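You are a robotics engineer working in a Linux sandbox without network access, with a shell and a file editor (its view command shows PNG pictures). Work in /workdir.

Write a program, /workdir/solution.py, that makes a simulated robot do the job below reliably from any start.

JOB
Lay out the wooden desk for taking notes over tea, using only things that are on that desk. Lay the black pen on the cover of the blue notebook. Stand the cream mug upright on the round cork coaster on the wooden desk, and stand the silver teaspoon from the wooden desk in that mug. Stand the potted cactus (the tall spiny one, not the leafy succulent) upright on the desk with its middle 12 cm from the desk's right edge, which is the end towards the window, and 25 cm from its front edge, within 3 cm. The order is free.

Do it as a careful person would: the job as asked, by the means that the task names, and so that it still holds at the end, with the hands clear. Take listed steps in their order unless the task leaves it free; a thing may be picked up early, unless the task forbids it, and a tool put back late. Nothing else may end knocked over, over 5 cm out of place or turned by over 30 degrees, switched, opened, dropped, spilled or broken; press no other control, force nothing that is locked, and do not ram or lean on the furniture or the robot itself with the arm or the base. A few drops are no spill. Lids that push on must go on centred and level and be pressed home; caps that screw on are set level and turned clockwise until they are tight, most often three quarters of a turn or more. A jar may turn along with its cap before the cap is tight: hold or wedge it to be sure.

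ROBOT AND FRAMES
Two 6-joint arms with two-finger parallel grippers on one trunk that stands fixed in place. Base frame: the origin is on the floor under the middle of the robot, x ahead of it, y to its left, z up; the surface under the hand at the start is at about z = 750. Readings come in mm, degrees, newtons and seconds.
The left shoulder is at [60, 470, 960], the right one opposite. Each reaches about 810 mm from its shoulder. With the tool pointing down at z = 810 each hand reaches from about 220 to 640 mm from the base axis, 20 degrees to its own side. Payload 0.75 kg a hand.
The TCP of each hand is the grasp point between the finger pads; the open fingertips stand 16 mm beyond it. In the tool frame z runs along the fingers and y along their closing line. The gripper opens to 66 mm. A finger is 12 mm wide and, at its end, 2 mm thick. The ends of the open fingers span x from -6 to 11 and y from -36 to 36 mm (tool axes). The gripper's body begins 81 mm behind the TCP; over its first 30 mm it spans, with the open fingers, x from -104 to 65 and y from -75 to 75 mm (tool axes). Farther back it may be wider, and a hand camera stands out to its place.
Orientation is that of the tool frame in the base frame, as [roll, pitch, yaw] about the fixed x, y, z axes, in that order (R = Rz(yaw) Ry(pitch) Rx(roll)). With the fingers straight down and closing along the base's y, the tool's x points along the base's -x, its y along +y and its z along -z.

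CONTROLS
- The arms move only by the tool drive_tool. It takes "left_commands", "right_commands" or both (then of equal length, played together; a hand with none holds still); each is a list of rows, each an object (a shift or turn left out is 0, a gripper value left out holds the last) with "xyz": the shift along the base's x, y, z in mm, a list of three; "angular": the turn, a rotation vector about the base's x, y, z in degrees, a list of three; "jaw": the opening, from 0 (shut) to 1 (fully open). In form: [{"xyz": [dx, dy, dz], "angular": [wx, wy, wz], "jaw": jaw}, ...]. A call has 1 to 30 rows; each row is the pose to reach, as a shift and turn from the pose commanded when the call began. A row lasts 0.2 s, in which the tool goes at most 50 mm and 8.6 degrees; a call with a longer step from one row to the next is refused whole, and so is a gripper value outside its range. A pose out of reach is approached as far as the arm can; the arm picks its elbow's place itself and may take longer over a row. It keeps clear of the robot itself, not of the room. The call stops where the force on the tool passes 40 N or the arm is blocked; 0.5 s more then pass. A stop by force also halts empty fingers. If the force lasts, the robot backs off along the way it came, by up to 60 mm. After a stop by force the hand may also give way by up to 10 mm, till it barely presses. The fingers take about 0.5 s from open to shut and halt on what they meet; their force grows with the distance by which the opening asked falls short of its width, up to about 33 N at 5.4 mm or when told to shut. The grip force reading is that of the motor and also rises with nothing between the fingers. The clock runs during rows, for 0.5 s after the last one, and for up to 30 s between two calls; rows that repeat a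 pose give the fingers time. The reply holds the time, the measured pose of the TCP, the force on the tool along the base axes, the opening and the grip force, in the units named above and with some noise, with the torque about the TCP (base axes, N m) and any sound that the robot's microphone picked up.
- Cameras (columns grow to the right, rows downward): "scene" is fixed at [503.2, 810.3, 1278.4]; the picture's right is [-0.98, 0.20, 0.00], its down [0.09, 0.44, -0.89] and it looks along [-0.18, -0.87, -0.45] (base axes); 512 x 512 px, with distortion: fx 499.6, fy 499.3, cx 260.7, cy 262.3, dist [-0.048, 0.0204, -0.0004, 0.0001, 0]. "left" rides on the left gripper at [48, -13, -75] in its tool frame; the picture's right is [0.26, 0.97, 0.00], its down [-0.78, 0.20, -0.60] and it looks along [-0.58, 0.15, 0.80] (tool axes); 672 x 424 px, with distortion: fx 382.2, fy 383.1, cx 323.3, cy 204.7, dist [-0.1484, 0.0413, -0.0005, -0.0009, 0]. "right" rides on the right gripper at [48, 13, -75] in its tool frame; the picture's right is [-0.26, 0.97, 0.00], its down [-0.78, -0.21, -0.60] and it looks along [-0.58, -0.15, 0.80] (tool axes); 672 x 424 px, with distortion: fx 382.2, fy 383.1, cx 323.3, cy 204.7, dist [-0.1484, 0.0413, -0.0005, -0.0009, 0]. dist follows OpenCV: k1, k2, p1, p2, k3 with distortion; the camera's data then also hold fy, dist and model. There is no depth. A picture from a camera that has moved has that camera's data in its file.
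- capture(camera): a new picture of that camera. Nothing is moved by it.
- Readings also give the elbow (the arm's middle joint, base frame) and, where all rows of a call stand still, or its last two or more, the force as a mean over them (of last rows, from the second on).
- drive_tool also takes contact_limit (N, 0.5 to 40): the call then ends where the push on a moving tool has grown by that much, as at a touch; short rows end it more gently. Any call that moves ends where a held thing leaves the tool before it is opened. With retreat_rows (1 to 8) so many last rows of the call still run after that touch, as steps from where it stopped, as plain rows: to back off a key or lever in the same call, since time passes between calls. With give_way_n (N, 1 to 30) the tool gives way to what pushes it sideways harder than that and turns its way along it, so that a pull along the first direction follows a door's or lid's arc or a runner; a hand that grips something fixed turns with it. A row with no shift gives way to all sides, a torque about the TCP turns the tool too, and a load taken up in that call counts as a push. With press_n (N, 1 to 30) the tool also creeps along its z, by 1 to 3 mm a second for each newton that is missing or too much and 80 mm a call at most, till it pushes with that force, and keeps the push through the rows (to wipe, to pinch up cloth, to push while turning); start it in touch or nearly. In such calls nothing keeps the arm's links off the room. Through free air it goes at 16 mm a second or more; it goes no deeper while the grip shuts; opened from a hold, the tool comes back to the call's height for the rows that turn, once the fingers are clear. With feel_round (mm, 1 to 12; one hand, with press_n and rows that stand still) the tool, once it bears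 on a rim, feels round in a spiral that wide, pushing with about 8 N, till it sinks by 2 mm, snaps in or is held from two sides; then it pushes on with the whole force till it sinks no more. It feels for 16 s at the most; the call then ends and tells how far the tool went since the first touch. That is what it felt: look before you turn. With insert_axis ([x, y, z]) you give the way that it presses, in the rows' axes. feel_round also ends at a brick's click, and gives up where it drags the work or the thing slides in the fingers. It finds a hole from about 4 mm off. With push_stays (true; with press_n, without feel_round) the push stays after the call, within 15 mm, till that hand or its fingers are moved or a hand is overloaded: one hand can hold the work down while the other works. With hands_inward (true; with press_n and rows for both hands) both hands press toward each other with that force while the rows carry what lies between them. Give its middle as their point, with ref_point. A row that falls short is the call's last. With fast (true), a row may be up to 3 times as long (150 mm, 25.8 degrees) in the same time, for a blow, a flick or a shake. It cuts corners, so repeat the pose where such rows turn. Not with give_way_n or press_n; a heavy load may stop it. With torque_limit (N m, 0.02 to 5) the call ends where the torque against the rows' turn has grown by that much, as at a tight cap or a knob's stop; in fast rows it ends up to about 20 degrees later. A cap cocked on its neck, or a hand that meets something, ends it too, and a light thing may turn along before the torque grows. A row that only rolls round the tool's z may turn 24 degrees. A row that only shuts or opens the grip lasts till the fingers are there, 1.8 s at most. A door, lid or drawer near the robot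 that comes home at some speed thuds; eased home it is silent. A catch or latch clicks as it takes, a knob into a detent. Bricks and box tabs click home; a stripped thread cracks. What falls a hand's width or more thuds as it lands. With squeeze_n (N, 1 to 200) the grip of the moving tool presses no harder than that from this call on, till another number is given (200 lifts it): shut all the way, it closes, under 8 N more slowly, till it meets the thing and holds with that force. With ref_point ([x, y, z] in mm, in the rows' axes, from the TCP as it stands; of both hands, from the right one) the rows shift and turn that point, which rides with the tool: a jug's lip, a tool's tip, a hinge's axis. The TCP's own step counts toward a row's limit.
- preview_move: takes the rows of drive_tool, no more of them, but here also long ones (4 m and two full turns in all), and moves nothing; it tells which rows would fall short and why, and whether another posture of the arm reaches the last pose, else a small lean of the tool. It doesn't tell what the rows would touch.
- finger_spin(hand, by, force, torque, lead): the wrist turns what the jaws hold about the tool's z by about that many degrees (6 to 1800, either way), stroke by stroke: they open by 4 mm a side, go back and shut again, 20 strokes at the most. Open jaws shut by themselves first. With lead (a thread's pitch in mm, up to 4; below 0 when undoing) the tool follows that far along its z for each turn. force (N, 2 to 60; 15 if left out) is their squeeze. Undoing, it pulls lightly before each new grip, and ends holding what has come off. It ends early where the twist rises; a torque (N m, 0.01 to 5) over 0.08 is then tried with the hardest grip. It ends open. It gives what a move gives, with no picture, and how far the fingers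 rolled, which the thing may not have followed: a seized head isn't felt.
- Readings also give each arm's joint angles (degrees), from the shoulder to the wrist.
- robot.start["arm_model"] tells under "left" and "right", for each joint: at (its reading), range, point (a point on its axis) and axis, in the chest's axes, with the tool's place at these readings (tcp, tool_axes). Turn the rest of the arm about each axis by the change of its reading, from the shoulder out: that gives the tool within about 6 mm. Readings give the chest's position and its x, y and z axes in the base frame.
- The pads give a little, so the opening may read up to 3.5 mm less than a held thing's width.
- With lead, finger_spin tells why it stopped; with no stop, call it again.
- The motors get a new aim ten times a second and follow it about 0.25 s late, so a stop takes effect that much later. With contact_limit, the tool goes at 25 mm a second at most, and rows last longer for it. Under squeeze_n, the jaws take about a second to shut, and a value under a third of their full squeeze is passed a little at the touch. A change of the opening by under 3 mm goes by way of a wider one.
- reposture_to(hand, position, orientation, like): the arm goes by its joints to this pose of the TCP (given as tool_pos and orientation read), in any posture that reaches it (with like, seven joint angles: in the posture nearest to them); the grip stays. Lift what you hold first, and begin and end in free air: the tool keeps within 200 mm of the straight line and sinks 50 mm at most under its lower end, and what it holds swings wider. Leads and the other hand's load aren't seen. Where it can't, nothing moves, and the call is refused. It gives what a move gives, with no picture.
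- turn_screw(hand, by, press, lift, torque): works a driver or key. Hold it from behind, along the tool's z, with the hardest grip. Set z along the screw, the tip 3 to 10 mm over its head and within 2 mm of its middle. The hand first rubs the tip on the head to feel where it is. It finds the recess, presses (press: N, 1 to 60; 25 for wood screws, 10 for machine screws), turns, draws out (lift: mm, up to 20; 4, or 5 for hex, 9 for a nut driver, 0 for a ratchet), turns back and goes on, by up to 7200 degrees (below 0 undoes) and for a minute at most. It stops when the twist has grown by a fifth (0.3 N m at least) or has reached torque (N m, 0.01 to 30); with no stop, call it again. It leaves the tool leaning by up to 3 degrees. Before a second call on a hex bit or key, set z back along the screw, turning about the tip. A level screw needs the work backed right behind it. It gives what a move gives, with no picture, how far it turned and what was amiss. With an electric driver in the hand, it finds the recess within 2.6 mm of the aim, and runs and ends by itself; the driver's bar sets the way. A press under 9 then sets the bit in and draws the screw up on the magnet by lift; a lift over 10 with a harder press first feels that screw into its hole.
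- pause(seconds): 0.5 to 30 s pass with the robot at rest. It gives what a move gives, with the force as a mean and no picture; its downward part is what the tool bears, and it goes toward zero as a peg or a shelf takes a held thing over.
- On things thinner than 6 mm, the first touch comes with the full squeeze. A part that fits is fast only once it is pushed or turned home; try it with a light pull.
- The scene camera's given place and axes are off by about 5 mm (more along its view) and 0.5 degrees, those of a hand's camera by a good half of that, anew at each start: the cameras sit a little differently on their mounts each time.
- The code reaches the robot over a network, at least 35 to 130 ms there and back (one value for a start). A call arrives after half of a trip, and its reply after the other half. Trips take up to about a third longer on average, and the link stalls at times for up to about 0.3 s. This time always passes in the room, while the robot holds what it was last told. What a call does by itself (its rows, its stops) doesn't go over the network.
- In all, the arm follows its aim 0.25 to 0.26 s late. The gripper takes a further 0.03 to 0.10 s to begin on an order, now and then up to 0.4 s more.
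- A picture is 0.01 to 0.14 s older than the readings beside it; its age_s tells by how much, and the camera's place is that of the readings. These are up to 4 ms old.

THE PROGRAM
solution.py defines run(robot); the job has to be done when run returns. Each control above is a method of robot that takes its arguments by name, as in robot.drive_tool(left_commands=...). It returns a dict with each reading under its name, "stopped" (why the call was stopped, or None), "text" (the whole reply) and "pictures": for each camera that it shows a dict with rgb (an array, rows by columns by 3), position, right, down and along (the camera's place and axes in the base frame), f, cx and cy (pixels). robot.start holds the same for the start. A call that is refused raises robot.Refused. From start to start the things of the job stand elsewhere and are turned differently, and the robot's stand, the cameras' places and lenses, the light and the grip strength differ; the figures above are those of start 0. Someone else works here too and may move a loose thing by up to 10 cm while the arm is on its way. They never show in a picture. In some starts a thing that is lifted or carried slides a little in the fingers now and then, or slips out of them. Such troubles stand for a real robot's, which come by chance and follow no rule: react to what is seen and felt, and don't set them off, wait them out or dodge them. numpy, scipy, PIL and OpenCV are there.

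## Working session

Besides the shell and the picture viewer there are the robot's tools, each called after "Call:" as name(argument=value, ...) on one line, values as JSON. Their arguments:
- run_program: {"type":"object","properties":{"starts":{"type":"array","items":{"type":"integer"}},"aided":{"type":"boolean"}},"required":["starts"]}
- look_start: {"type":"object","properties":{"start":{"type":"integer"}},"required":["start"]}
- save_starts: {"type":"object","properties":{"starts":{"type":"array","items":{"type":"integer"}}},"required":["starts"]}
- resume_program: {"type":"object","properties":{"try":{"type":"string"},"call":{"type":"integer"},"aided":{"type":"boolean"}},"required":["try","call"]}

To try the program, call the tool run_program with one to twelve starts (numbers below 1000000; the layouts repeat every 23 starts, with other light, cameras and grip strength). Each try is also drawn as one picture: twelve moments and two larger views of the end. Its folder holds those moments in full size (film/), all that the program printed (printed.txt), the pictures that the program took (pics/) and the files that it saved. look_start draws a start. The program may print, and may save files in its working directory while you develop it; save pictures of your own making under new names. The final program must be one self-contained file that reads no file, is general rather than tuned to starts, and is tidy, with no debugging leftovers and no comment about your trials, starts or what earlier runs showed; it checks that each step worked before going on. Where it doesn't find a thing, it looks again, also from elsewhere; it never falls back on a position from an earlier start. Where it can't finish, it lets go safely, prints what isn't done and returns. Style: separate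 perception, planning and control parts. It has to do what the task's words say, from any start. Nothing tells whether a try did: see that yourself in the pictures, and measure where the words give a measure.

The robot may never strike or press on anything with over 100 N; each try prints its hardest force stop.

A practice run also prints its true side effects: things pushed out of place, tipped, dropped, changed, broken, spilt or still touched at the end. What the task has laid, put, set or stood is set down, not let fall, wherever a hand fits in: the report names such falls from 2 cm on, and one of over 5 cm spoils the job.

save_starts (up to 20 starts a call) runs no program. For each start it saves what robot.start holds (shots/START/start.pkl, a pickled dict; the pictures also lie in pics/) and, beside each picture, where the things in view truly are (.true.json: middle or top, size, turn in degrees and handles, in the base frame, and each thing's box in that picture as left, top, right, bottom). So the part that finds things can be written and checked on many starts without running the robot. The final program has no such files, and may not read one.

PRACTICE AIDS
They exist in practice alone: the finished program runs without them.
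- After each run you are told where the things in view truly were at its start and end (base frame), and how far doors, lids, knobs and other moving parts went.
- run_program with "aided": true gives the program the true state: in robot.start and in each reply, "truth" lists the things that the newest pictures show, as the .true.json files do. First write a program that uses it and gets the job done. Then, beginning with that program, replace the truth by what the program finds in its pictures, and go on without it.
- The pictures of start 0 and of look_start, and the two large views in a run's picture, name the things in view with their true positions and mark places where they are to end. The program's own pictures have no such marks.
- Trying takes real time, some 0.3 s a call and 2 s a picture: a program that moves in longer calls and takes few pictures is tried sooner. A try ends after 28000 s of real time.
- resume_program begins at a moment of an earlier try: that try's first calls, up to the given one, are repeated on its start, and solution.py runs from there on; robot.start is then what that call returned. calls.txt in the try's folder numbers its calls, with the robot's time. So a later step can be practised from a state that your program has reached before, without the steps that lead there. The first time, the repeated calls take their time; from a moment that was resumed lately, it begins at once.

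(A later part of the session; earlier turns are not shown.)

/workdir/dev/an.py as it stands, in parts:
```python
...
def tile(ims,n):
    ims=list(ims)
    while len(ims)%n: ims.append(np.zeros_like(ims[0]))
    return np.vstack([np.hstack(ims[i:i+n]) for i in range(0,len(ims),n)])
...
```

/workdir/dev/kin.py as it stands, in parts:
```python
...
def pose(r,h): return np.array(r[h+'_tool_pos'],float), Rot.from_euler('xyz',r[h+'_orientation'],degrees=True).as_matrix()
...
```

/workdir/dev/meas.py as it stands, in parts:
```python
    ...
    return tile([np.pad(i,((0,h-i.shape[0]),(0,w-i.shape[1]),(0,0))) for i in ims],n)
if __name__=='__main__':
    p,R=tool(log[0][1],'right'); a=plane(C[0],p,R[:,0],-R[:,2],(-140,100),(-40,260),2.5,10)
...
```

```bash
cd /workdir && cat dev/ba0.py && cat dev/fitmodel.py && cat shots/0/pics/*scene*.true.json | head -c 5000
```

```text
import sys; sys.path.insert(0,'/workdir/dev')
from an import *
st=int(sys.argv[1])
log,mv=pickle.load(open(f'runs/005_start{st}/log.pkl','rb'))
cams=[Cam(r['pictures'][c]) for c,s,r in log]; H=[l[0] for l in log]
nom=[(c.p.copy(),c.R.copy()) for c in cams]
def cyl(x,y,r,h): 
    a=np.linspace(0,6.28,20); return np.array([[x+r*np.cos(t),y+r*np.sin(t),750+z] for t in a for z in (0,h)])
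def box(x,y,a,l,w,h): return np.array([rz(rad(a))@[i*l/2,j*w/2,z]+[x,y,750] for i in(-1,1) for j in(-1,1) for z in(0,h)])
OB=[cyl(656,-153,35,125),cyl(480,-23,55,6),cyl(545,121,60,95),box(352,212,26,170,220,13),box(334,-8,-121,150,20,10),box(305,-199,152,150,35,14),box(701,351,-99,230,270,5)]
def tex(c,h):
    t,M=texture(c,h); M=M.astype(np.uint8)
    for o in OB:
        P=c.p+(o-c.p)*((750-c.p[2])/(o[:,2]-c.p[2]))[:,None]
        cv2.fillConvexPoly(M,cv2.convexHull((P[:,1::-1]-[Y0,X0]).astype(np.int32)),0)
    M[:75]=0; M[:,:75]=0
    return t*M,M>0
def match(A,B,hs,sr,step,thr):
    out=[]
    ok=cv2.blur((A[1]&B[1]).astype(np.float32),(2*hs+1,2*hs+1))>.85
    for x in range(hs+sr,A[0].shape[0]-hs-sr,step):
        for y in range(hs+sr,A[0].shape[1]-hs-sr,step):
            if not ok[x,y]: continue
            a=A[0][x-hs:x+hs+1,y-hs:y+hs+1]
            r=cv2.matchTemplate(B[0][x-hs-sr:x+hs+sr+1,y-hs-sr:y+hs+sr+1],a,cv2.TM_CCORR)/(a*a).sum()
            _,v,_,(j,i)=cv2.minMaxLoc(r)
            if v<thr or min(i,j)<1 or max(i,j)>2*sr-1: continue
            di=.5*(r[i+1,j]-r[i-1,j])/(2*v-r[i+1,j]-r[i-1,j]+1e-9); dj=.5*(r[i,j+1]-r[i,j-1])/(2*v-r[i,j+1]-r[i,j-1]+1e-9)
            out.append((x+X0,y+Y0,x+X0+i+di-sr,y+Y0+j+dj-sr))
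    return np.array(out)
N=len(cams)
for sr,step,thr in ((45,36,.4),(15,30,.4),(6,24,.45),(5,24,.45)):
    T=[tex(c,h) for c,h in zip(cams,H)]; M=[]
    for a in range(N):
        for b in range(a):
            m=match(T[a],T[b],22,sr,step,thr)
            if len(m)<4: continue
            z=np.full((len(m),1),750.)
            M.append((a,b,(np.c_[m[:,:2],z]-cams[a].p)@cams[a].R,(np.c_[m[:,2:],z]-cams[b].p)@cams[b].R))
    def hit(c,r):
        d=r@c.R.T; s=(750-c.p[2])/d[:,2]; v=d*s[:,None]
        A=np.zeros((len(r),2,3)); A[:,0,0]=A[:,1,1]=1; A[:,:,2]=-d[:,:2]/d[:,2:]
        return (c.p+v)[:,:2],np.concatenate([A,np.cross(v[:,None,:],A)],2)
    for sc in ([20,10,10,5,5,3,3,2,2,1,1] if sr>20 else [3,2,1,1,.5,.5,.5]):
        HH=np.zeros((6*N,6*N));g=np.zeros(6*N);E=[]
        for a,b,ra,rb in M:
            pa,Ja=hit(cams[a],ra);pb,Jb=hit(cams[b],rb); W=np.array([1,.35]); e=(pa-pb)*W; E.append(pa-pb)
            w=1/(1+(e**2).sum(1)/sc**2)**2/sc**2; J=np.concatenate([Ja,-Jb],2)*W[:,None]
            ix=np.r_[6*a:6*a+6,6*b:6*b+6]; HH[np.ix_(ix,ix)]+=np.einsum('n,nia,nib->ab',w,J,J); g[ix]+=np.einsum('n,nia,ni->a',w,J,e)
        for i,c in enumerate(cams):
            w=1/np.array([8,8,8,.06,.06,.06])**2; e=np.r_[c.p-nom[i][0],Rot.from_matrix(c.R@nom[i][1].T).as_rotvec()]
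            HH[6*i:6*i+6,6*i:6*i+6]+=np.diag(w); g[6*i:6*i+6]+=w*e
        v=np.zeros(6*N); v[2::6]=1; HH+=np.outer(v,v)*10; g+=v*10*sum(c.p[2]-n[0][2] for c,n in zip(cams,nom))
        d=-np.linalg.solve(HH,g).reshape(N,6)
        for c,x in zip(cams,d): c.p=c.p+x[:3]; c.R=Rot.from_rotvec(x[3:]).as_matrix()@c.R
    E=np.vstack(E); print(len(E),np.median(abs(E),0))
C=np.linalg.inv(HH)
pickle.dump([(c.p,c.R,HH[6*i:6*i+6,6*i:6*i+6]) for i,c in enumerate(cams)],open(f'dev/true{st}.pkl','wb'))
import an
out=[]
for z in (750,756,763):
    an.G[...,2]=z; S=0;Wt=0
    for c,h in list(zip(cams,H))[1:]:
        m=(rect(c,fmask(h))>250)[...,None]; S=S+rect(c)*m.astype(np.float32); Wt=Wt+m.astype(np.float32)
    out.append((S/(Wt+1e-6)))
np.save(f'dev/mos{st}.npy',np.array(out))
im=np.clip(out[1][:,:,::-1]*1.8,0,255).astype(np.uint8); im=cv2.resize(im,None,fx=2,fy=2)
cv2.circle(im,(2*(-23-Y0),2*(480-X0)),100,(0,255,0),1)
P=(rz(rad(26))[:2,:2]@(np.array([[1,1],[1,-1],[-1,-1],[-1,1]])*[77.5,105]).T).T+[352-X0,212-Y0]
cv2.polylines(im,[(2*P[:,::-1]).astype(np.int32),np.array([[140,140],[140,2000],[3000,140]])],True,(0,255,0),1)
cv2.imwrite('view/a.png',im)
import sys; sys.path.insert(0,'/workdir/dev')
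from an import *
from scipy.optimize import least_squares
np.set_printoptions(suppress=True,linewidth=200,precision=2,floatmode='fixed',sign=' ')
def grav(h,q):
    R1=rz(q[0]); s=SH[h]; e=s+R1@ry(q[1]+A1)@[0,0,L1]; R3=R1@ry(q[1]+q[2]); w=e+R3[:,2]*L2
    R4=R3@rz(q[3]); R=R4@ry(q[4])@rz(q[5])
    ms=[(0.8,s+(e-s)*.68),(0.74,e+(w-e)*.65),(0.85,w+R@[-12,0,85])]
    ax=[(s,R1[:,1],0),(e,R1[:,1],1),(w,R3[:,2],2),(w,R4[:,1],2),(w,R[:,2],2)]
    return np.array([0]+[sum(np.cross(c-o,[0,0,-9.81e-3*m])@a for m,c in ms[k:]) for o,a,k in ax])
for st in (0,23,46):
    log,mv=pickle.load(open(f'runs/005_start{st}/log.pkl','rb')); T=pickle.load(open(f'dev/true{st}.pkl','rb'))
    D=[]
    for (h,s,r),(cp,cR,HH) in list(zip(log,T))[1:]:
        c=Cam(r['pictures'][h]); p,R=pose(s,h); q=ik(h,p,R)
        if np.sqrt(np.diag(np.linalg.inv(HH)))[:3].max()>2: continue
        D.append((h,q,R.T@(c.p-p),R.T@c.R,cp,cR,grav(h,q)))
    for flex in (0,1):
        def res(x,raw=False):
            o=[]
            for h,q,mp,mR,cp,cR,g in D:
                a=x[:18] if h=='left' else x[18:36]
                p,R=fk(h,q+rad(a[:6]+flex*a[12:18]*g)); P=p+R@(mp+a[6:9]); RR=R@Rot.from_rotvec(rad(a[9:12])).as_matrix()@mR
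                Gz=rz(rad(x[38])); c0=np.array([400,0,750]); cp2=Gz@(cp-c0)*(1+x[39]/100)+c0+[x[36],x[37],0]
                o.append(np.r_[P-cp2,Rot.from_matrix(RR@(Gz@cR).T).as_rotvec(degrees=True)*5])
            if raw: return np.array(o)
            pr=np.r_[[1,1,1,2,2,4,2,2,2,.3,.3,.3,1,1,1,3,3,3]*2,3,3,.3,1]
            return np.r_[np.ravel(o)/.3,x/pr]
        f=least_squares(res,np.zeros(40),loss='soft_l1'); e=res(f.x,True)
        print(st,len(D),'flex',flex,'rms',e.std(0)/[1,1,1,5,5,5],'gauge',f.x[36:])
        for a in (f.x[:18],f.x[18:36]): print('    off',a[:6],'mount',a[6:12],'flex',a[13:18] if flex else '')
    c=Cam(log[0][2]['pictures']['scene']); print('  scene',T[0][0]-c.p,Rot.from_matrix(T[0][1]@c.R.T).as_rotvec(degrees=True))
{"time_s": 0.0, "things": [{"name": "potted cactus", "centre": [656.0, -153.0, 811.0], "size": [59.0, 59.0, 123.0], "yaw": 117.0, "tilt": 0, "foot_top_z": [750.0, 873.0], "box": [77, 240, 107, 300]}, {"name": "desk window end", "top": [370.0, -130.0, 750.0], "size": [360.0, 240.0], "yaw": -90.0}, {"name": "pen", "centre": [334.0, -8.0, 755.0], "size": [142.0, 12.0, 10.0], "yaw": -121.0, "tilt": 0, "foot_top_z": [750.0, 760.0], "box": [245, 293, 269, 331]}, {"name": "notebook", "centre": [352.0, 212.0, 756.0], "size": [155.0, 210.0, 13.0], "yaw": 26.0, "tilt": 0, "foot_top_z": [750.0, 763.0], "box": [199, 336, 356, 450]}, {"name": "mug", "centre": [554.0, 120.0, 797.0], "size": [116.0, 78.0, 95.0], "yaw": -6.0, "tilt": 0, "foot_top_z": [750.0, 845.0], "handles": [[607.0, 115.0, 805.0]], "box": [104, 307, 179, 382]}, {"name": "coaster", "top": [480.0, -23.0, 756.0], "size": [80.0, 80.0], "yaw": 160.0}, {"name": "teaspoon", "centre": [305.0, -199.0, 757.0], "size": [140.0, 29.0, 14.0], "yaw": 152.0, "tilt": 0, "foot_top_z": [750.0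, 764.0], "handles": [[322.0, -208.0, 757.0]], "box": [225, 263, 283, 272]}, {"name": "coaster", "centre": [480.0, -23.0, 753.0], "size": [100.0, 100.0, 6.0], "yaw": 160.0, "tilt": 0, "foot_top_z": [750.0, 756.0], "box": [164, 302, 209, 332]}]}
```

View /workdir/start0/pics/000_scene.png

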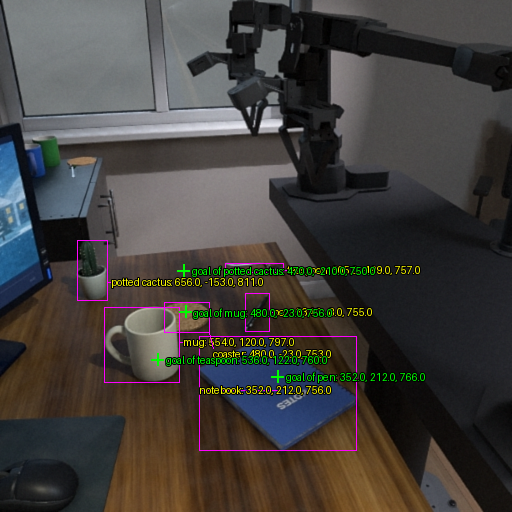

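```bash
cd /workdir && cat > dev/showlog.py <<'E'
import sys; sys.path.insert(0,'/workdir/dev')
from an import *
log,start=pickle.load(open(sys.argv[1],'rb'))
ims=[]
for c,s,r in log:
    im=np.array(r['pictures'][c]['rgb'])
    if c=='scene': sc=cv2.copyMakeBorder(cv2.resize(im,(424,424)),0,0,0,248,0); continue
    ims.append(im)
ims.append(sc)
cv2.imwrite('view/a.png',cv2.resize(tile(ims,4),None,fx=.7,fy=.7,interpolation=cv2.INTER_AREA)[:,:,::-1])
E
python3 dev/showlog.py runs/008_start1/log.pkl
```

```text
(no output)
```

View /workdir/view/a.png

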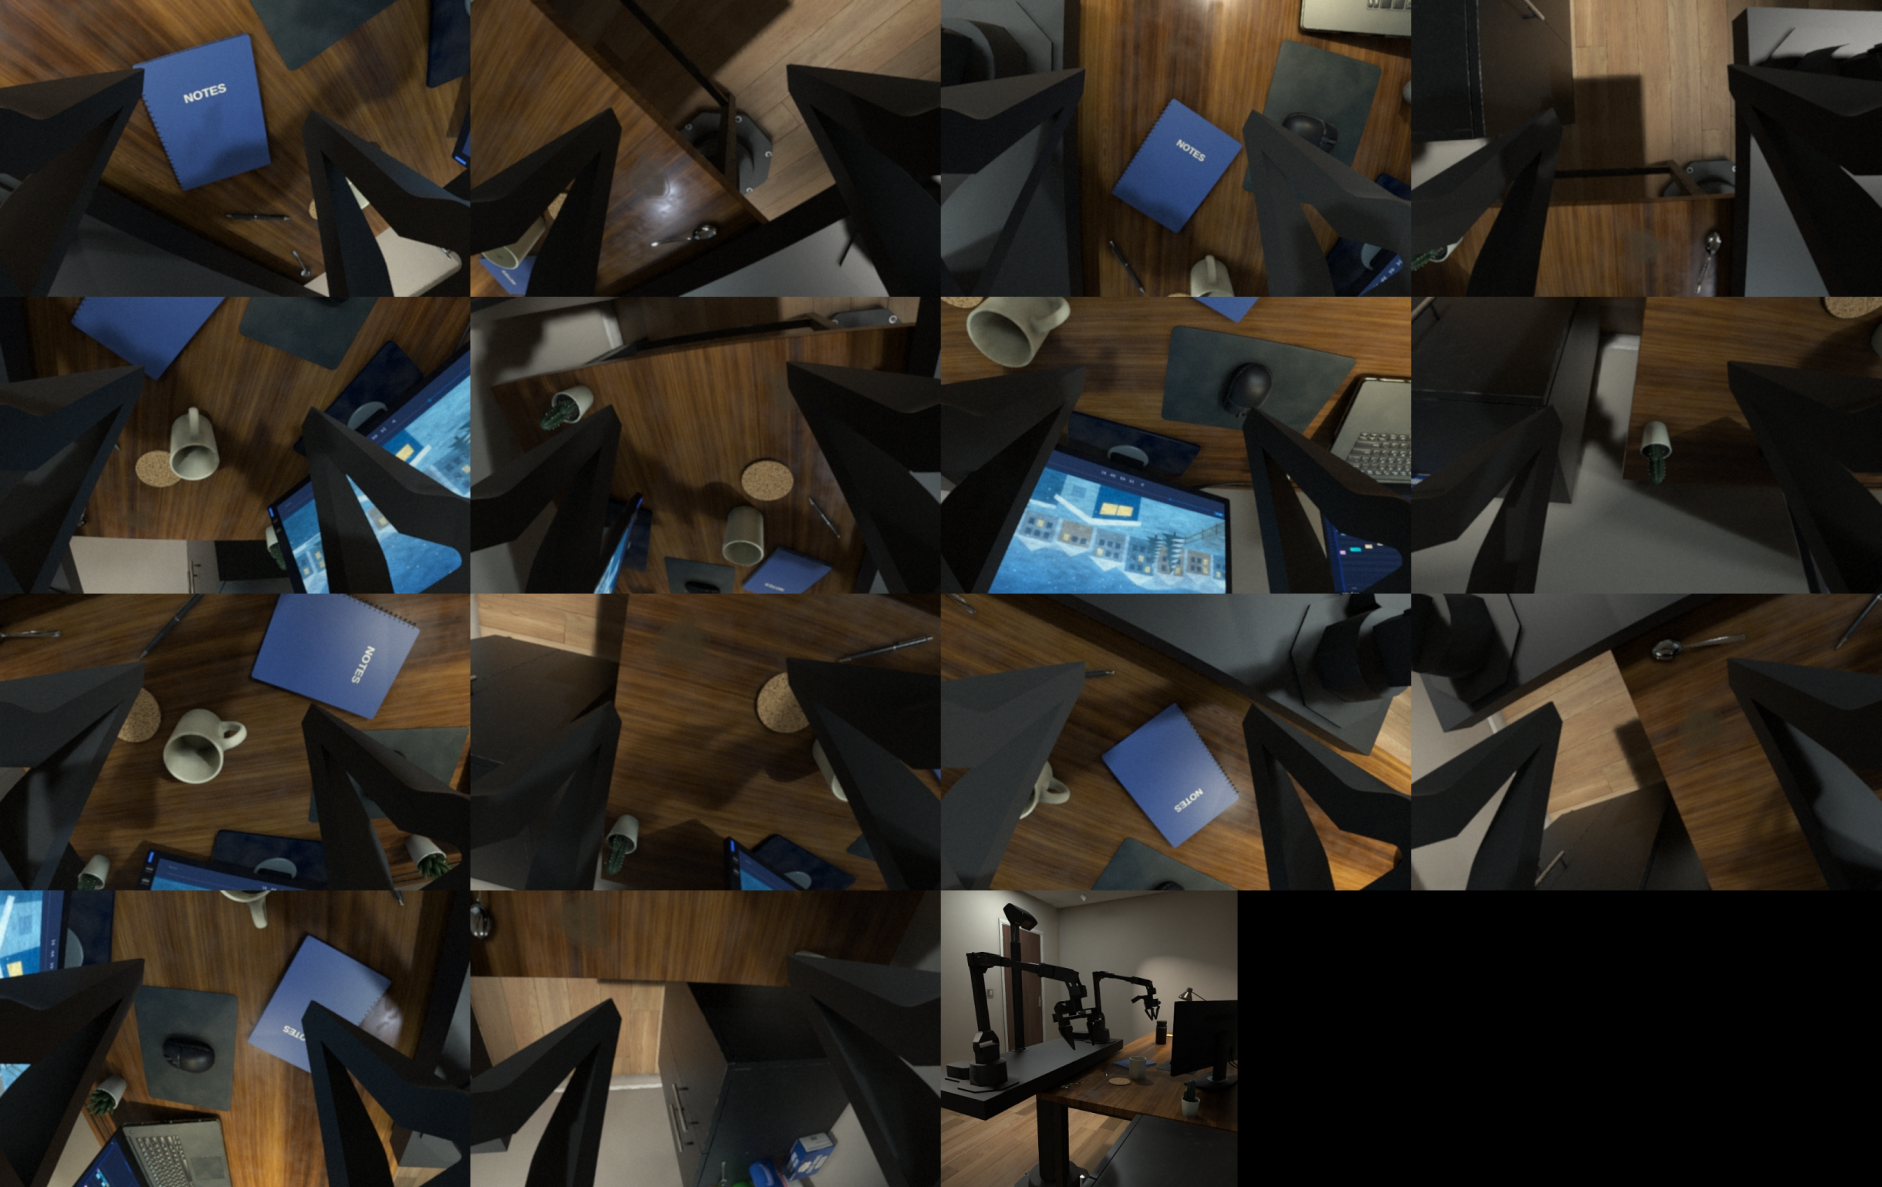

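```bash
cd /workdir && python3 - <<'E'
import pickle,numpy as np
log,start=pickle.load(open('runs/008_start1/log.pkl','rb'))
print(start.keys())
for c in start['pictures']: print(c,{k:v for k,v in start['pictures'][c].items() if k!='rgb'})
c,s,r=log[3]
print({k:v for k,v in s.items() if k not in('truth',)})
print({k:v for k,v in r['pictures'][c].items() if k!='rgb'}); print(r.keys())
print(start['arm_model'])
print(start['truth'])
E
```

```text
dict_keys(['stopped', 'text', 'time', 'left_tool_pos', 'left_orientation', 'left_force', 'left_moment', 'left_finger_gap', 'left_gripper_force', 'left_joint angles', 'left_elbow', 'right_tool_pos', 'right_orientation', 'right_force', 'right_moment', 'right_finger_gap', 'right_gripper_force', 'right_joint angles', 'right_elbow', 'chest position', 'chest axes', 'truth', 'pictures', 'arm_model'])
scene {'position': array([  809.1, -1141.6,  1156.5]), 'right': array([0.8955, 0.4451, 0.    ]), 'down': array([ 0.0839, -0.1687, -0.9821]), 'along': array([-0.4372,  0.8794, -0.1884]), 'f': 470.7, 'cx': 260.7, 'cy': 262.3, 'fy': 470.5, 'dist': array([-0.048 ,  0.0204, -0.0004,  0.0001,  0.    ]), 'model': 'radial', 'age_s': 0.092}
right {'position': array([ 280.7, -707.8, 1163.3]), 'right': array([0.2589, 0.9657, 0.0172]), 'down': array([ 0.7909, -0.2222,  0.5703]), 'along': array([ 0.5546, -0.1341, -0.8213]), 'f': 382.2, 'cx': 323.3, 'cy': 204.7, 'fy': 383.1, 'dist': array([-0.1484,  0.0413, -0.0005, -0.0009,  0.    ]), 'model': 'radial', 'age_s': 0.019}
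left {'position': array([ 228.1,   76.7, 1171.9]), 'right': array([-0.2528,  0.9675,  0.013 ]), 'down': array([0.7801, 0.1959, 0.5942]), 'along': array([ 0.5724,  0.1604, -0.8042]), 'f': 382.2, 'cx': 323.3, 'cy': 204.7, 'fy': 383.1, 'dist': array([-0.1484,  0.0413, -0.0005, -0.0009,  0.    ]), 'model': 'radial', 'age_s': 0.041}
{'stopped': None, 'text': "time: 8.2\nleft_tool_pos: [349.1, 440.1, 1134.0]\nleft_orientation: [-169.9, -23.3, 72.7]\nleft_force: [-7.7, 3.6, -9.7]\nleft_moment: [-0.23, -0.22, -0.19]\nleft_finger_gap: 66.0\nleft_gripper_force: 0.1\nleft_joint angles: [21.0, -6.5, 0.0, 87.0, -23.8, 110.3, -90.5]\nleft_elbow: [83.0, 460.9, 1265.0]\nright_tool_pos: [350.6, -440.6, 1130.4]\nright_orientation: [169.7, -23.1, -72.4]\nright_force: [-6.6, -4.6, -8.9]\nright_moment: [0.26, -0.27, 0.23]\nright_finger_gap: 66.0\nright_gripper_force: 0.0\nright_joint angles: [20.7, -6.4, 0.0, 87.5, -23.6, 109.7, -90.8]\nright_elbow: [84.0, -460.9, 1265.0]\nleft joints allow a turn about the tool's z of: [80.0, -260.0]\nright joints allow a turn about the tool's z of: [260.0, -80.0]\nchest position: [-0.2, -0.0, 960.0]\nchest axes: [[1.0, 0.0, 0.0], [0.0, 1.0, 0.0], [0.0, 0.0, 1.0]]", 'time': 8.2, 'left_tool_pos': [349.1, 440.1, 1134.0], 'left_orientation': [-169.9, -23.3, 72.7], 'left_force': [-7.7, 3.6, -9.7], 'left_moment': [-0.23, -0.22, -0.19], 'left_finger_gap': 66.0, 'left_gripper_force': 0.1, 'left_joint angles': [21.0, -6.5, 0.0, 87.0, -23.8, 110.3, -90.5], 'left_elbow': [83.0, 460.9, 1265.0], 'right_tool_pos': [350.6, -440.6, 1130.4], 'right_orientation': [169.7, -23.1, -72.4], 'right_force': [-6.6, -4.6, -8.9], 'right_moment': [0.26, -0.27, 0.23], 'right_finger_gap': 66.0, 'right_gripper_force': 0.0, 'right_joint angles': [20.7, -6.4, 0.0, 87.5, -23.6, 109.7, -90.8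], 'right_elbow': [84.0, -460.9, 1265.0], "left joints allow a turn about the tool's z of": [80.0, -260.0], "right joints allow a turn about the tool's z of": [260.0, -80.0], 'chest position': [-0.2, -0.0, 960.0], 'chest axes': [[1.0, 0.0, 0.0], [0.0, 1.0, 0.0], [0.0, 0.0, 1.0]]}
{'position': array([ 354. ,  453.4, 1222.1]), 'right': array([ 0.9985,  0.0044, -0.0555]), 'down': array([ 0.0154, -0.9798,  0.1993]), 'along': array([-0.0535, -0.1998, -0.9784]), 'f': 382.2, 'cx': 323.3, 'cy': 204.7, 'fy': 383.1, 'dist': array([-0.1484,  0.0413, -0.0005, -0.0009,  0.    ]), 'model': 'radial', 'age_s': 0.043}
dict_keys(['stopped', 'text', 'taken', 'truth', 'pictures'])
{'left': {'at': [60.38, 17.57, 0.0, 59.07, -0.01, 104.15, 60.24], 'range': [[-175.0, 175.0], [-104.0, 70.0], [0.0, 0.0], [2.0, 178.0], [-175.0, 175.0], [-105.0, 126.0], [-175.0, 175.0]], 'point': [[60.0, 470.0, -48.1], [60.0, 470.0, 0.0], [60.0, 470.0, 0.0], [132.8, 341.9, 268.0], [229.0, 172.8, 314.3], [277.1, 88.2, 337.4], [276.4, 89.5, 232.6]], 'axis': [[0.0, 0.0, -1.0], [0.8693, 0.4943, 0.0], [0.0, 0.0, 0.0], [0.8693, 0.4943, 0.0], [-0.4809, 0.8458, -0.2311], [0.8693, 0.4943, 0.0003], [0.0066, -0.0121, 0.9999]], 'slides': [False, False, False, False, False, False, False], 'tcp': [275.9, 90.6, 137.6], 'tool_axes': [[-1.0, 0.0016, 0.0058], [0.0016, 0.9999, 0.012], [-0.0058, 0.0121, -0.9999]]}, 'right': {'at': [-43.02, 2.78, 0.0, 81.48, 0.0, 97.86, -42.98], 'range': [[-175.0, 175.0], [-104.0, 70.0], [0.0, 0.0], [2.0, 178.0], [-175.0, 175.0], [-105.0, 126.0], [-175.0, 175.0]], 'point': [[60.0, -470.0, -48.0], [60.0, -470.0, 0.0], [60.0, -470.0, 0.0], [114.1, -520.5, 296.8], [259.6, -656.3, 316.8], [332.4, -724.2, 326.8], [329.5, -721.5, 222.1]], 'axis': [[0.0, 0.0, 1.0], [0.6823, 0.7311, 0.0], [0.0, 0.0, 0.0], [0.6823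, 0.7311, 0.0], [0.7274, -0.6789, 0.1], [0.6823, 0.7311, 0.0], [-0.027, 0.0252, -0.9993]], 'slides': [False, False, False, False, False, False, False], 'tcp': [327.0, -719.1, 127.2], 'tool_axes': [[-0.9997, 0.0012, 0.0262], [0.0019, 0.9997, 0.0252], [-0.0262, 0.0252, -0.9993]]}}
[{'name': 'potted cactus', 'centre': [723.0, -232.0, 811.0], 'size': [59.0, 59.0, 123.0], 'yaw': -112.0, 'tilt': 0, 'foot_top_z': [750.0, 873.0]}, {'name': 'desk window end', 'top': [270.0, -80.0, 750.0], 'size': [360.0, 240.0], 'yaw': -90.0}, {'name': 'pen', 'centre': [271.0, 84.0, 755.0], 'size': [142.0, 12.0, 10.0], 'yaw': -59.0, 'tilt': 0, 'foot_top_z': [750.0, 760.0]}, {'name': 'notebook', 'centre': [352.0, 311.0, 756.0], 'size': [155.0, 210.0, 13.0], 'yaw': -30.0, 'tilt': 0, 'foot_top_z': [750.0, 763.0]}, {'name': 'mug', 'centre': [438.0, 104.0, 797.0], 'size': [116.0, 78.0, 95.0], 'yaw': 98.0, 'tilt': 0, 'foot_top_z': [750.0, 845.0], 'handles': [[430.0, 157.0, 805.0]]}, {'name': 'coaster', 'top': [390.0, -20.0, 756.0], 'size': [80.0, 80.0], 'yaw': -90.0}, {'name': 'teaspoon', 'centre': [225.0, -155.0, 757.0], 'size': [140.0, 29.0, 14.0], 'yaw': -105.0, 'tilt': 0, 'foot_top_z': [750.0, 764.0], 'handles': [[230.0, -136.0, 757.0]]}, {'name': 'coaster', 'centre': [390.0, -20.0, 753.0], 'size': [100.0, 100.0, 6.0], 'yaw': -90.0, 'tilt': 0, 'foot_top_z': [750.0, 756.0]}, {'name': 'night mode button', 'centre': [625.0, -39.0, 888.0], 'handles': [[624.0, -38.0, 888.0]], 'moves': 'slides', 'axis': [0.87, -0.49, 0.0], 'now': -0.0, 'shut_open': [0.0, 1.0]}, {'name': 'monitor power button', 'centre': [625.0, -39.0, 865.0], 'handles': [[624.0, -38.0, 865.0]], 'moves': 'slides', 'axis': [0.87, -0.49, 0.0], 'now': -0.0, 'shut_open': [0.0, 1.0]}]
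```

```bash
mkdir -p /workdir/src && cd /workdir && cat > src/p0_head.py <<'E'
"""Lays out the desk: pen on the notebook, mug on the coaster, teaspoon in the mug, cactus in its place.

Parts: geometry and kinematics, perception, planning, control, and the job itself.
Lengths are in mm and angles in radians unless a name says otherwise; places are in the base frame.
"""
import itertools

import cv2
import numpy as np
from scipy.optimize import least_squares
from scipy.spatial.transform import Rotation

HANDS = ("left", "right")
DESK_Z = 750.0
rad = np.radians


E
cat > src/p1_kin.py <<'E'
# ======================================================================================================
# Geometry and kinematics
# ======================================================================================================

SHOULDER = {"left": np.array([60.0, 470.0, 960.0]), "right": np.array([60.0, -470.0, 960.0])}
UPPER_ARM, UPPER_ARM_BEND = np.hypot(300, 59.55), np.arctan2(59.55, 300)
FOREARM, HAND_LENGTH = 300.0, 199.7
JOINT_RANGE = rad([[-175, -104, 2, -175, -105, -175], [175, 70, 178, 175, 126, 175]])
FULL_GAP, FINGERTIP = 66.0, 16.0
TRUNK_LOW, TRUNK_HIGH = np.array([-150.0, -610.0, 773.0]), np.array([171.0, 610.0, 833.0])
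UP = np.array([0.0, 0.0, 1.0])


def turn(axis, angle):
    """Rotation matrices about axis 0, 1 or 2 for an array of angles."""
    c, s = np.cos(angle), np.sin(angle)
    i, j = (axis + 1) % 3, (axis + 2) % 3
    m = np.zeros(np.shape(angle) + (3, 3))
    m[..., axis, axis] = 1
    m[..., i, i], m[..., i, j], m[..., j, i], m[..., j, j] = c, -s, s, c
    return m


def frame(axes=np.eye(3), origin=(0, 0, 0)):
    """Homogeneous transforms from arrays of rotations and origins."""
    axes, origin = np.asarray(axes, float), np.asarray(origin, float)
    m = np.zeros(np.broadcast_shapes(axes.shape[:-2], origin.shape[:-1]) + (4, 4))
    m[..., :3, :3], m[..., :3, 3], m[..., 3, 3] = axes, origin, 1
    return m


def upright(x, y, yaw=0.0, z=DESK_Z):
    return frame(turn(2, yaw), np.stack(np.broadcast_arrays(x, y, z), -1))


def shifted(pose, shift):
    return frame(pose[..., :3, :3], pose[..., :3, 3] + shift)


def transform(pose, points):
    return np.asarray(points, float) @ np.swapaxes(pose[..., :3, :3], -1, -2) + pose[..., None, :3, 3]


def inverse(pose):
    return np.linalg.inv(pose)


def yaw_of(pose):
    return np.arctan2(pose[1, 0], pose[0, 0])


def norm(vectors):
    return np.sqrt(np.sum(np.square(vectors), -1))


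def unit(vectors):
    return vectors / np.maximum(norm(vectors), 1e-9)[..., None]


def turn_between(a, b):
    """Rotation vector, in base axes, that takes pose a to pose b."""
    return Rotation.from_matrix(b[..., :3, :3] @ np.swapaxes(a[..., :3, :3], -1, -2)).as_rotvec()


def tool_axes(heading, tilt, roll=0.0):
    """Fingers down, leaning by tilt so that they point toward heading, then rolled about themselves."""
    return turn(2, heading) @ turn(1, -np.asarray(tilt)) @ np.diag([-1.0, 1.0, -1.0]) @ turn(2, roll)


def combinations(*choices):
    """Every combination of the given values, as one flat array for each argument."""
    return [a.ravel() for a in np.meshgrid(*[np.asarray(c, float) for c in choices], indexing="ij")]


def ring(radius, z, count=24):
    a = np.arange(count) * 2 * np.pi / count
    return np.stack([radius * np.cos(a), radius * np.sin(a), np.full(count, float(z))], -1)


def arm_chain(hand, q):
    """Elbow, wrist and tool pose for an array of joint vectors."""
    q = np.moveaxis(q, -1, 0)
    waist = turn(2, q[0])
    elbow = SHOULDER[hand] + (waist @ turn(1, q[1] + UPPER_ARM_BEND))[..., 2] * UPPER_ARM
    forearm = waist @ turn(1, q[1] + q[2])
    wrist = elbow + forearm[..., 2] * FOREARM
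    axes = forearm @ turn(2, q[3]) @ turn(1, q[4]) @ turn(2, q[5])
    return elbow, wrist, frame(axes, wrist + axes[..., 2] * HAND_LENGTH)


def tool_pose(hand, q):
    return arm_chain(hand, q)[2]


def solve_joints(hand, pose):
    """Joint vectors (elbow up, wrist bent forward) for an array of tool poses; NaN where out of reach."""
    wrist = pose[..., :3, 3] - pose[..., :3, 2] * HAND_LENGTH - SHOULDER[hand]
    reach = norm(wrist)
    with np.errstate(invalid="ignore"):
        bend = np.arccos((reach ** 2 - UPPER_ARM ** 2 - FOREARM ** 2) / (2 * UPPER_ARM * FOREARM))
    waist = np.arctan2(wrist[..., 1], wrist[..., 0])
    lean = np.arccos(wrist[..., 2] / reach) - np.arctan2(FOREARM * np.sin(bend), UPPER_ARM + FOREARM * np.cos(bend))
    m = np.swapaxes(turn(2, waist) @ turn(1, lean + bend), -1, -2) @ pose[..., :3, :3]
    return np.stack([waist, lean - UPPER_ARM_BEND, bend + UPPER_ARM_BEND, np.arctan2(m[..., 1, 2], m[..., 0, 2]),
                     np.arccos(np.clip(m[..., 2, 2], -1, 1)), np.arctan2(m[..., 2, 1], -m[..., 2, 0])], -1)


def read_pose(reply, hand):
    axes = Rotation.from_euler("xyz", reply[hand + "_orientation"], degrees=True).as_matrix()
    return frame(axes, reply[hand + "_tool_pos"])


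def finger_corners(gap, side):
    """Corners of the hull of one finger in the tool frame."""
    corners = np.array([(-2.1, 0, 16), (8.9, 0, 16), (-2.1, 2, 16), (8.9, 2, 16),
                        (-25, 2, -50), (27, 2, -50), (-15, 31, -45), (19, 31, -45)], float)
    corners[:, 1] = side * (corners[:, 1] + gap / 2)
    return corners


E
cat > src/p2_view.py <<'E'
# ======================================================================================================
# Perception: pictures and self-calibration
# ======================================================================================================

def ramp(value, low, high):
    return np.clip((value - low) / (high - low), 0, 1)


def blur(image, sigma):
    return cv2.GaussianBlur(image, (0, 0), sigma)


def stated_pose(picture):
    u, _, v = np.linalg.svd(np.array([picture["right"], picture["down"], picture["along"]], float).T)
    return frame(u @ v, picture["position"])


class Grid:
    """A level raster: rows run along the base's x and columns along its y."""

    def __init__(self, low, high, step):
        self.low, self.step = np.array(low, float), step
        self.shape = tuple(int(n) for n in np.ceil((np.array(high) - self.low) / step))

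    def place(self, cells):
        return self.low + np.asarray(cells) * self.step

    def cell(self, places):
        return (np.asarray(places)[..., :2] - self.low) / self.step


class View:
    """One picture without lens distortion, the pose of its camera, and the pixels that show the room."""

    def __init__(self, camera, picture, joints=None, gap=FULL_GAP):
        self.camera, self.joints, self.gap = camera, joints, gap
        self.pose = self.stated = stated_pose(picture)
        rgb = np.asarray(picture["rgb"], np.uint8)
        lens = np.array([[picture["f"], 0, picture["cx"]], [0, picture.get("fy", picture["f"]), picture["cy"]], [0, 0, 1]])
        border = (np.array(rgb.shape[1::-1]) * 0.07).astype(int)
        self.size = tuple(int(n) for n in np.array(rgb.shape[1::-1]) + 2 * border)
        self.lens = lens.copy()
        self.lens[:2, 2] += border
        distortion = np.asarray(picture.get("dist", np.zeros(5)), float)
        maps = cv2.initUndistortRectifyMap(lens, distortion, None, self.lens, self.size, cv2.CV_32FC1)
        self.rgb = cv2.remap(rgb, *maps, cv2.INTER_CUBIC, borderMode=cv2.BORDER_REPLICATE)
        self.exposed = cv2.remap(np.full(rgb.shape[:2], 255, np.uint8), *maps, cv2.INTER_NEAREST)
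        self.clear = self.exposed.copy()

    @property
    def eye(self):
        return self.pose[:3, 3]

    def project(self, points):
        """Pixels of points; those behind the camera land far outside the picture."""
        seen = (points - self.eye) @ (self.pose[:3, :3] @ self.lens.T)
        return np.where(seen[..., 2:] > 1, seen[..., :2] / np.maximum(seen[..., 2:], 1), -1e4)

    def sample(self, image, pixels):
        """Values of an image of this view at pixels; zero outside it."""
        flat = np.clip(pixels, -9, 9999).reshape(-1, 2).astype(np.float32)
        padded = np.pad(flat, ((0, -len(flat) % 256), (0, 0))).reshape(-1, 256, 2)
        values = cv2.remap(image, padded, None, cv2.INTER_LINEAR)
        return values.reshape((-1,) + image.shape[2:])[:len(flat)].reshape(pixels.shape[:-1] + image.shape[2:])

    def from_above(self, image, grid, z):
        """An image of this view as it falls on a grid at height z."""
        plane = np.array([[0, grid.step, 0], [grid.step, 0, 0], np.append(grid.low, z) - self.eye]).T
        mapping = self.lens @ self.pose[:3, :3].T @ plane
        flat = cv2.warpPerspective(image, mapping, grid.shape[::-1], flags=cv2.INTER_LINEAR | cv2.WARP_INVERSE_MAP)
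        rows, columns = np.ogrid[:grid.shape[0], :grid.shape[1]]
        flat[mapping[2, 0] * columns < 1 - mapping[2, 1] * rows - mapping[2, 2]] = 0
        return flat

    def cover(self, corners, margin=0):
        """Mask of the pixels behind the convex hull of some points."""
        depth = (corners - self.eye) @ self.pose[:3, 2] - 5
        front, back = np.nonzero((depth[:, None] > 0) & (depth[None] <= 0))
        share = (depth[front] / (depth[front] - depth[back]))[:, None]
        points = np.vstack([corners[depth > 0], corners[front] + share * (corners[back] - corners[front])])
        mask = np.zeros(self.size[::-1], np.uint8)
        if len(points):
            hull = cv2.convexHull(np.round(self.project(points)).astype(np.int32))
            cv2.fillPoly(mask, [hull], 255)
            if margin:
                cv2.polylines(mask, [hull], True, 255, 2 * margin)
        return mask > 0

    def hide(self, corners, margin):
        self.clear[self.cover(corners, margin)] = 0

    def shades(self, sigma=0.8):
        """Log brightness, redness (red over green) and yellowness (green over blue) of every pixel."""
        red, green, blue = cv2.split(np.log(blur(self.rgb.astype(np.float32), sigma) + 6))
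        return cv2.merge([(red + green + blue) / 3, red - green, green - blue])


class Calibration:
    """Learns the joints' zero errors and how the cameras sit, by matching the desk's grain between views."""

    GRID = Grid((110, -520), (850, 620), 1.0)
    PATCH = 20
    ARM_SPREAD = np.r_[rad([0.7, 0.7, 0.7, 2, 2, 4]), 3, 3, 3, rad([0.3] * 3)]
    SPREAD = np.r_[ARM_SPREAD, ARM_SPREAD, 6, 6, 10, rad([0.5] * 3)]
    SLOT = {"left": np.arange(12), "right": np.arange(12, 24), "scene": np.arange(24, 30)}

    def __init__(self, start):
        self.stated_mount = {h: inverse(read_pose(start, h)) @ stated_pose(start["pictures"][h]) for h in HANDS}
        self.errors = np.zeros(30)
        self.views, self.matches = [], []

    def joint_errors(self, hand):
        return self.errors[self.SLOT[hand][:6]]

    def mount(self, hand):
        """Pose of a hand's camera in its tool frame."""
        return self.stated_mount[hand] @ self._slip(self.errors[self.SLOT[hand][6:]])

    @staticmethod
    def _slip(errors):
        return frame(Rotation.from_rotvec(errors[3:]).as_matrix(), errors[:3])

    def camera_pose(self, view, nudge=0.0):
        errors = self.errors[self.SLOT[view.camera]] + nudge
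        if view.camera == "scene":
            return view.stated @ self._slip(errors)
        return tool_pose(view.camera, view.joints + errors[:6]) @ self.stated_mount[view.camera] @ self._slip(errors[6:])

    def learn(self, views):
        """Calibrates afresh from these views, with ever narrower searches."""
        self.views = list(views)
        for reach, spacing, tolerances in ((45, 44, (20, 12, 8, 5, 3, 2, 1.5, 1)), (12, 36, (3, 2, 1, 0.7)),
                                           (5, 30, (1, 0.5, 0.4, 0.4))):
            grains = [self._grain(view) for view in self.views]
            self.matches = [m for a, b in itertools.combinations(grains, 2) for m in self._match(a, b, reach, spacing)]
            self._adjust(tolerances)

    def _grain(self, view):
        """The view's bare wood on the desk plane, as texture of even contrast."""
        shades = view.shades(2.0)
        wood = (view.clear > 0) & (shades[..., 1] > 0.16) & (shades[..., 2] > 0.12)
        wood = cv2.erode(wood.astype(np.uint8) * 255, np.ones((7, 7), np.uint8))
        mask = (view.from_above(wood, self.GRID, DESK_Z) > 250).astype(np.float32)
        grey = np.log(view.from_above(view.rgb.sum(-1, dtype=np.float32), self.GRID, DESK_Z) + 12)

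        def smooth(image, sigma):
            return blur(image * mask, sigma) / (blur(mask, sigma) + 1e-4)

        grain = smooth(grey, 0.9) - smooth(grey, 3.5)
        return view, grain * mask / np.sqrt(smooth(grain * grain, 6) + 1e-5), mask

    def _match(self, first, second, reach, spacing):
        """Rays of two views that meet on the same patches of wood, and in which directions each patch is telling."""
        (view_a, grain_a, mask_a), (view_b, grain_b, mask_b) = first, second
        half, wide = self.PATCH, self.PATCH + reach
        shared = cv2.blur(mask_a * mask_b, (2 * half + 1,) * 2)[wide:-wide:spacing, wide:-wide:spacing]
        cells_a, cells_b, weights = [], [], []
        for row, column in np.argwhere(shared > 0.8) * spacing + wide:
            patch = grain_a[row - half:row + half + 1, column - half:column + half + 1]
            window = grain_b[row - wide:row + wide + 1, column - wide:column + wide + 1]
            likeness = cv2.matchTemplate(window, patch, cv2.TM_CCORR) / (np.sum(patch * patch) + 1)
            _, best, _, (j, i) = cv2.minMaxLoc(likeness)
            if best < 0.42 or min(i, j) < 1 or max(i, j) >= 2 * reach:
                continue
            near = likeness[i - 1:i + 2, j - 1:j + 2].astype(float)
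            twist = (near[0, 2] + near[2, 0] - near[0, 0] - near[2, 2]) / 4
            curve = np.array([[3 * best - near[:, 1].sum(), twist], [twist, 3 * best - near[1].sum()]])
            sharpness, directions = np.linalg.eigh(curve)
            if sharpness[0] <= 1e-4:
                continue
            fine = np.linalg.solve(curve, [near[2, 1] - near[0, 1], near[1, 2] - near[1, 0]]) / 2
            cells_a.append((row, column))
            cells_b.append(np.array([row + i, column + j]) - reach + np.clip(fine, -1, 1))
            weights.append(np.sqrt(sharpness / sharpness[1])[:, None] * directions.T)
        if len(weights) < 3:
            return []
        rays = [(np.c_[self.GRID.place(cells), np.full(len(cells), DESK_Z)] - view.eye) @ view.pose[:3, :3]
                for view, cells in ((view_a, cells_a), (view_b, cells_b))]
        return [((view_a, rays[0]), (view_b, rays[1]), np.array(weights))]

    def _sensitivity(self, view):
        """How the camera of a view shifts and turns with each of the errors."""
        slot = self.SLOT[view.camera]
        nudged = np.array([self.camera_pose(view, nudge) for nudge in np.eye(len(slot)) * 1e-5])
        motion = np.zeros((6, len(self.errors)))
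        motion[:, slot] = np.c_[nudged[:, :3, 3] - view.eye, turn_between(view.pose, nudged)].T / 1e-5
        return motion

    @staticmethod
    def _land(view, rays):
        """Where rays meet the desk, and how that changes as the camera shifts and turns."""
        rays = rays @ view.pose[:3, :3].T
        rays = rays * (DESK_Z - view.eye[2]) / rays[:, 2:]
        shift = np.concatenate([np.tile(np.eye(2), (len(rays), 1, 1)), -(rays[:, :2] / rays[:, 2:])[..., None]], 2)
        return (view.eye + rays)[:, :2], np.concatenate([shift, np.cross(rays[:, None], shift)], 2)

    def _adjust(self, tolerances):
        """Robust Gauss-Newton steps on the errors, one for each tolerance."""
        for tolerance in tolerances:
            motion = {view: self._sensitivity(view) for view in self.views}
            normal, slope = np.diag(self.SPREAD ** -2.0), self.errors / self.SPREAD ** 2
            for a, b, weights in self.matches:
                (place_a, change_a), (place_b, change_b) = self._land(*a), self._land(*b)
                miss = np.einsum("nij,nj->ni", weights, place_a - place_b) / tolerance
                trust = 1 / (1 + np.sum(miss ** 2, 1))
                change = weights @ (change_a @ motion[a[0]] - change_b @ motion[b[0]]) / tolerance
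                change = (change * trust[:, None, None]).reshape(-1, len(self.errors))
                normal += change.T @ change
                slope += change.T @ (miss * trust[:, None]).ravel()
            self.errors = self.errors - np.linalg.solve(normal, slope)
            self.normal = normal
            for view in self.views:
                view.pose = self.camera_pose(view)


E
cat > dev/build.sh <<'E'
#!/bin/bash
cd /workdir; cat src/p*.py > dev/sol.py
E
chmod +x dev/build.sh; dev/build.sh
cat > dev/t_cal.py <<'E'
import sys,pickle,time; sys.path.insert(0,'/workdir/dev')
from sol import *
np.set_printoptions(suppress=True,linewidth=200,precision=2,floatmode='fixed',sign=' ')
def load(path):
    log,start=pickle.load(open(path,'rb')); cal=Calibration(start); V=[]
    pics=[(h,start['pictures'][h]) for h in HANDS]+[(c,r['pictures'][c]) for c,s,r in log]
    for c,p in pics:
        v=View(c,p)
        if c!='scene':
            T=v.stated@inverse(cal.stated_mount[c]); v.joints=solve_joints(c,T)
            for s in(-1,1): v.hide(transform(T,finger_corners(66,s)),16)
        v.hide(np.array(list(itertools.product(*zip(TRUNK_LOW,TRUNK_HIGH)))),5)
        V.append(v)
    tr={}
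    for t in start['truth']+[t for c,s,r in log for t in r['truth']]:
        if t['name']=='coaster' and 'top' in t: continue
        tr[t['name']]=t
    return cal,V,tr
if __name__=='__main__':
  for p in sys.argv[1:]:
    cal,V,tr=load(p); t=time.time(); cal.learn(V)
    E=np.vstack([np.einsum('nij,nj->ni',w,cal._land(*a)[0]-cal._land(*b)[0]) for a,b,w in cal.matches])
    u=np.r_[[57.3]*6,1,1,1,[57.3]*3]; u=np.r_[u,u,u[6:]]; sd=np.sqrt(np.diag(np.linalg.inv(cal.normal)))*u; e=cal.errors*u
    print(p,'%.1fs'%(time.time()-t),len(E),np.median(abs(E),0),(norm(E)<.6).mean().round(2),'scene',sum(len(w) for a,b,w in cal.matches if 'scene' in(a[0].camera,b[0].camera)))
    print('  L',e[:12],'\n  R',e[12:24],'S',e[24:]); 
    if p==sys.argv[1]: print('  sd',sd)
    pickle.dump(cal.errors,open(p.replace('log.pkl','cal.pkl'),'wb'))
E
python3 dev/t_cal.py runs/008_start{1..12}/log.pkl
```

```text
runs/008_start1/log.pkl 5.7s 2723 [ 0.28  0.18] 0.68 scene 535
  L [-0.06  0.26 -0.71 -0.28  0.99 -3.17  0.76  0.12 -3.40 -0.02 -0.03 -0.05] 
  R [ 1.43  0.63 -0.57 -5.37  1.34  2.36 -0.76  0.67  0.99  0.02 -0.08 -0.04] S [-5.96 -3.77 -5.50  0.09  0.10 -0.12]
  sd [ 0.01  0.02  0.03  0.01  0.02  0.30  0.30  0.12  0.07  0.01  0.18  0.24  0.02  0.03  0.03  0.01  0.03  0.30  0.30  0.16  0.08  0.02  0.18  0.24  0.62  0.47  0.65  0.02  0.03  0.02]
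runs/008_start2/log.pkl 5.8s 3196 [ 0.14  0.13] 0.88 scene 763
  L [ 0.08 -0.31  0.38 -0.55  0.66  1.23 -1.01  1.57 -1.91  0.07  0.06  0.07] 
  R [ 0.18  0.38 -0.50 -0.91  2.35 -0.11  0.77 -0.21  9.12  0.03 -0.12 -0.10] S [-6.73  0.35  1.33  0.54  0.11 -0.40]
runs/008_start3/log.pkl 5.5s 2913 [ 0.24  0.20] 0.71 scene 396
  L [-1.57  0.30 -0.28  4.31  0.09 -3.34  1.78  0.22  0.94 -0.10  0.14  0.06] 
  R [ 0.27  0.04 -0.02 -1.21  1.22 -2.71  2.04 -1.15 -3.13 -0.14 -0.12 -0.13] S [-3.24 -0.31  6.79 -0.03  0.27 -0.49]
runs/008_start4/log.pkl 7.0s 4657 [ 0.20  0.21] 0.73 scene 940
  L [ 1.74 -0.06 -0.05 -4.17 -0.10  1.19  1.45  0.23  2.00 -0.13 -0.02 -0.02] 
  R [ 0.57  0.42 -0.30 -0.48 -2.38  0.08 -0.01  2.60  0.43 -0.07  0.25  0.18] S [-0.93  0.99 -4.90  0.02 -0.64 -0.07]
runs/008_start5/log.pkl 5.8s 2992 [ 0.17  0.25] 0.72 scene 181
  L [-0.92  0.14 -0.47  2.77  2.03  3.55  2.21  2.71 -4.10 -0.05 -0.12 -0.09] 
  R [ 0.89 -0.12  0.12 -3.35  0.81  2.23  2.46  1.41 -2.50  0.20 -0.13 -0.11] S [ 4.64 -5.79 -9.46 -0.26 -0.36  0.32]
runs/008_start6/log.pkl 5.0s 2466 [ 0.16  0.12] 0.88 scene 208
  L [ 1.86 -0.31  0.33 -3.48  1.03 -4.51 -0.56  1.99  4.16 -0.22  0.03 -0.00] 
  R [ 0.81  0.16 -0.13 -0.41 -2.45  0.35  1.44  2.22 -3.34 -0.18 -0.16 -0.13] S [20.63 -1.19 -7.93 -0.26 -0.81 -0.36]
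runs/008_start7/log.pkl 5.0s 2531 [ 0.18  0.14] 0.85 scene 214
  L [-0.99 -0.10  0.28  0.01 -1.07  5.44  2.09  0.53  2.04  0.13 -0.07 -0.04] 
  R [-1.40 -0.32  0.13  1.92  4.07 -2.42  1.06 -1.68  2.64 -0.11 -0.13 -0.12] S [-17.51  -5.61  -0.33  -0.24   0.47   1.09]
runs/008_start8/log.pkl 6.8s 4073 [ 0.18  0.17] 0.77 scene 489
  L [-2.17  0.78 -0.80  1.21 -5.59  2.06  1.33 -2.36 -8.19 -0.09 -0.23 -0.17] 
  R [-2.76 -0.56  0.76  2.83  1.58  4.14  1.66  0.27  0.97  0.03  0.08  0.07] S [-40.95  -2.41  11.29   0.04   1.41   0.76]
runs/008_start9/log.pkl 4.9s 2685 [ 0.08  0.10] 0.9 scene 354
  L [-0.34  0.29 -0.42  0.96 -0.31 -1.44  1.34  1.77 -6.21  0.07  0.22  0.14] 
  R [-0.41 -0.21  0.34  1.02 -1.23  3.39  2.64 -0.49  3.14 -0.06  0.06  0.04] S [ 4.44 -4.45 -4.02 -0.49 -0.18  0.22]
runs/008_start10/log.pkl 6.9s 5148 [ 0.22  0.22] 0.73 scene 1176
  L [-0.33  0.11 -0.15  0.52 -0.51  1.58 -1.53  2.36  0.17 -0.29  0.24  0.21] 
  R [ 0.18  0.27 -0.16 -0.89  0.17 -3.03 -0.80 -0.72 -2.51  0.01  0.13  0.08] S [ -0.80  -3.46 -11.81  -0.66   0.07   0.46]
runs/008_start11/log.pkl 4.7s 2584 [ 0.11  0.15] 0.93 scene 162
  L [ 0.28  0.17 -0.41 -0.42 -0.69 -1.44 -1.59  0.64 -0.67 -0.01  0.10  0.08] 
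  R [ 0.68  0.43 -0.40 -2.07 -1.43 -0.92  0.03  1.38 -2.81 -0.07  0.11  0.08] S [-3.44 -0.59 -1.67  0.36 -0.16 -0.20]
runs/008_start12/log.pkl 7.2s 4331 [ 0.18  0.14] 0.81 scene 473
  L [-0.05 -0.23  0.25 -0.51 -0.52  0.92  0.38  0.58  1.70 -0.17  0.09  0.07] 
  R [ -1.00  -0.05   0.08   2.16   0.96  -0.53  -0.07   2.67 -10.25   0.02   0.26   0.19] S [-5.70 -3.28 -0.86 -0.15  0.46  0.46]
```

```bash
cd /workdir && cat > dev/common.py <<'E'
from t_cal import *
from an import tile
def loadc(p):
    cal,V,tr=load(p); cal.errors=pickle.load(open(p.replace('log.pkl','cal.pkl'),'rb'))
    for v in V: v.pose=cal.camera_pose(v)
    return cal,V,tr
def tpose(tr,n):
    t=tr[n]
    if n=='desk window end':
        return upright(*t['top'][:2],rad(t['yaw']+90))@frame(origin=(-150,-200,0))
    P=upright(*t['centre'][:2],rad(t['yaw']))
    return P@frame(origin=(-19,0,0)) if n=='mug' else P
def rectpts(l,w,z): return np.array([[l/2,w/2,z],[l/2,-w/2,z],[-l/2,-w/2,z],[-l/2,w/2,z]])
E
cat > dev/t_mos.py <<'E'
from common import *
G=Grid((0,-560),(900,560),1.); out=[]
for p in sys.argv[1:]:
    cal,V,tr=loadc(p); S=W=0
    for v in V:
        if v.camera=='scene': continue
        m=(v.from_above(v.clear,G,756)>250)[...,None]; S=S+v.from_above(v.rgb,G,756)*m.astype('f'); W=W+m
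    im=np.clip(255*(S/(W+1e-6)/200)**.7,0,255).astype(np.uint8)
    for n,P in (('coaster',ring(50,6,60)),('notebook',rectpts(155,210,13)),('pen',rectpts(150,24,5)),('desk window end',rectpts(700,1600,0)+[350,800,0])):
        cv2.polylines(im,[np.round(G.cell(transform(tpose(tr,n),P))[:,::-1]).astype(np.int32)],True,(0,255,0),1)
    out.append(im)
cv2.imwrite('view/a.png',tile(out,2)[...,::-1])
E
python3 dev/t_mos.py runs/008_start{1,8,9,12}/log.pkl
```

```text
(no output)
```

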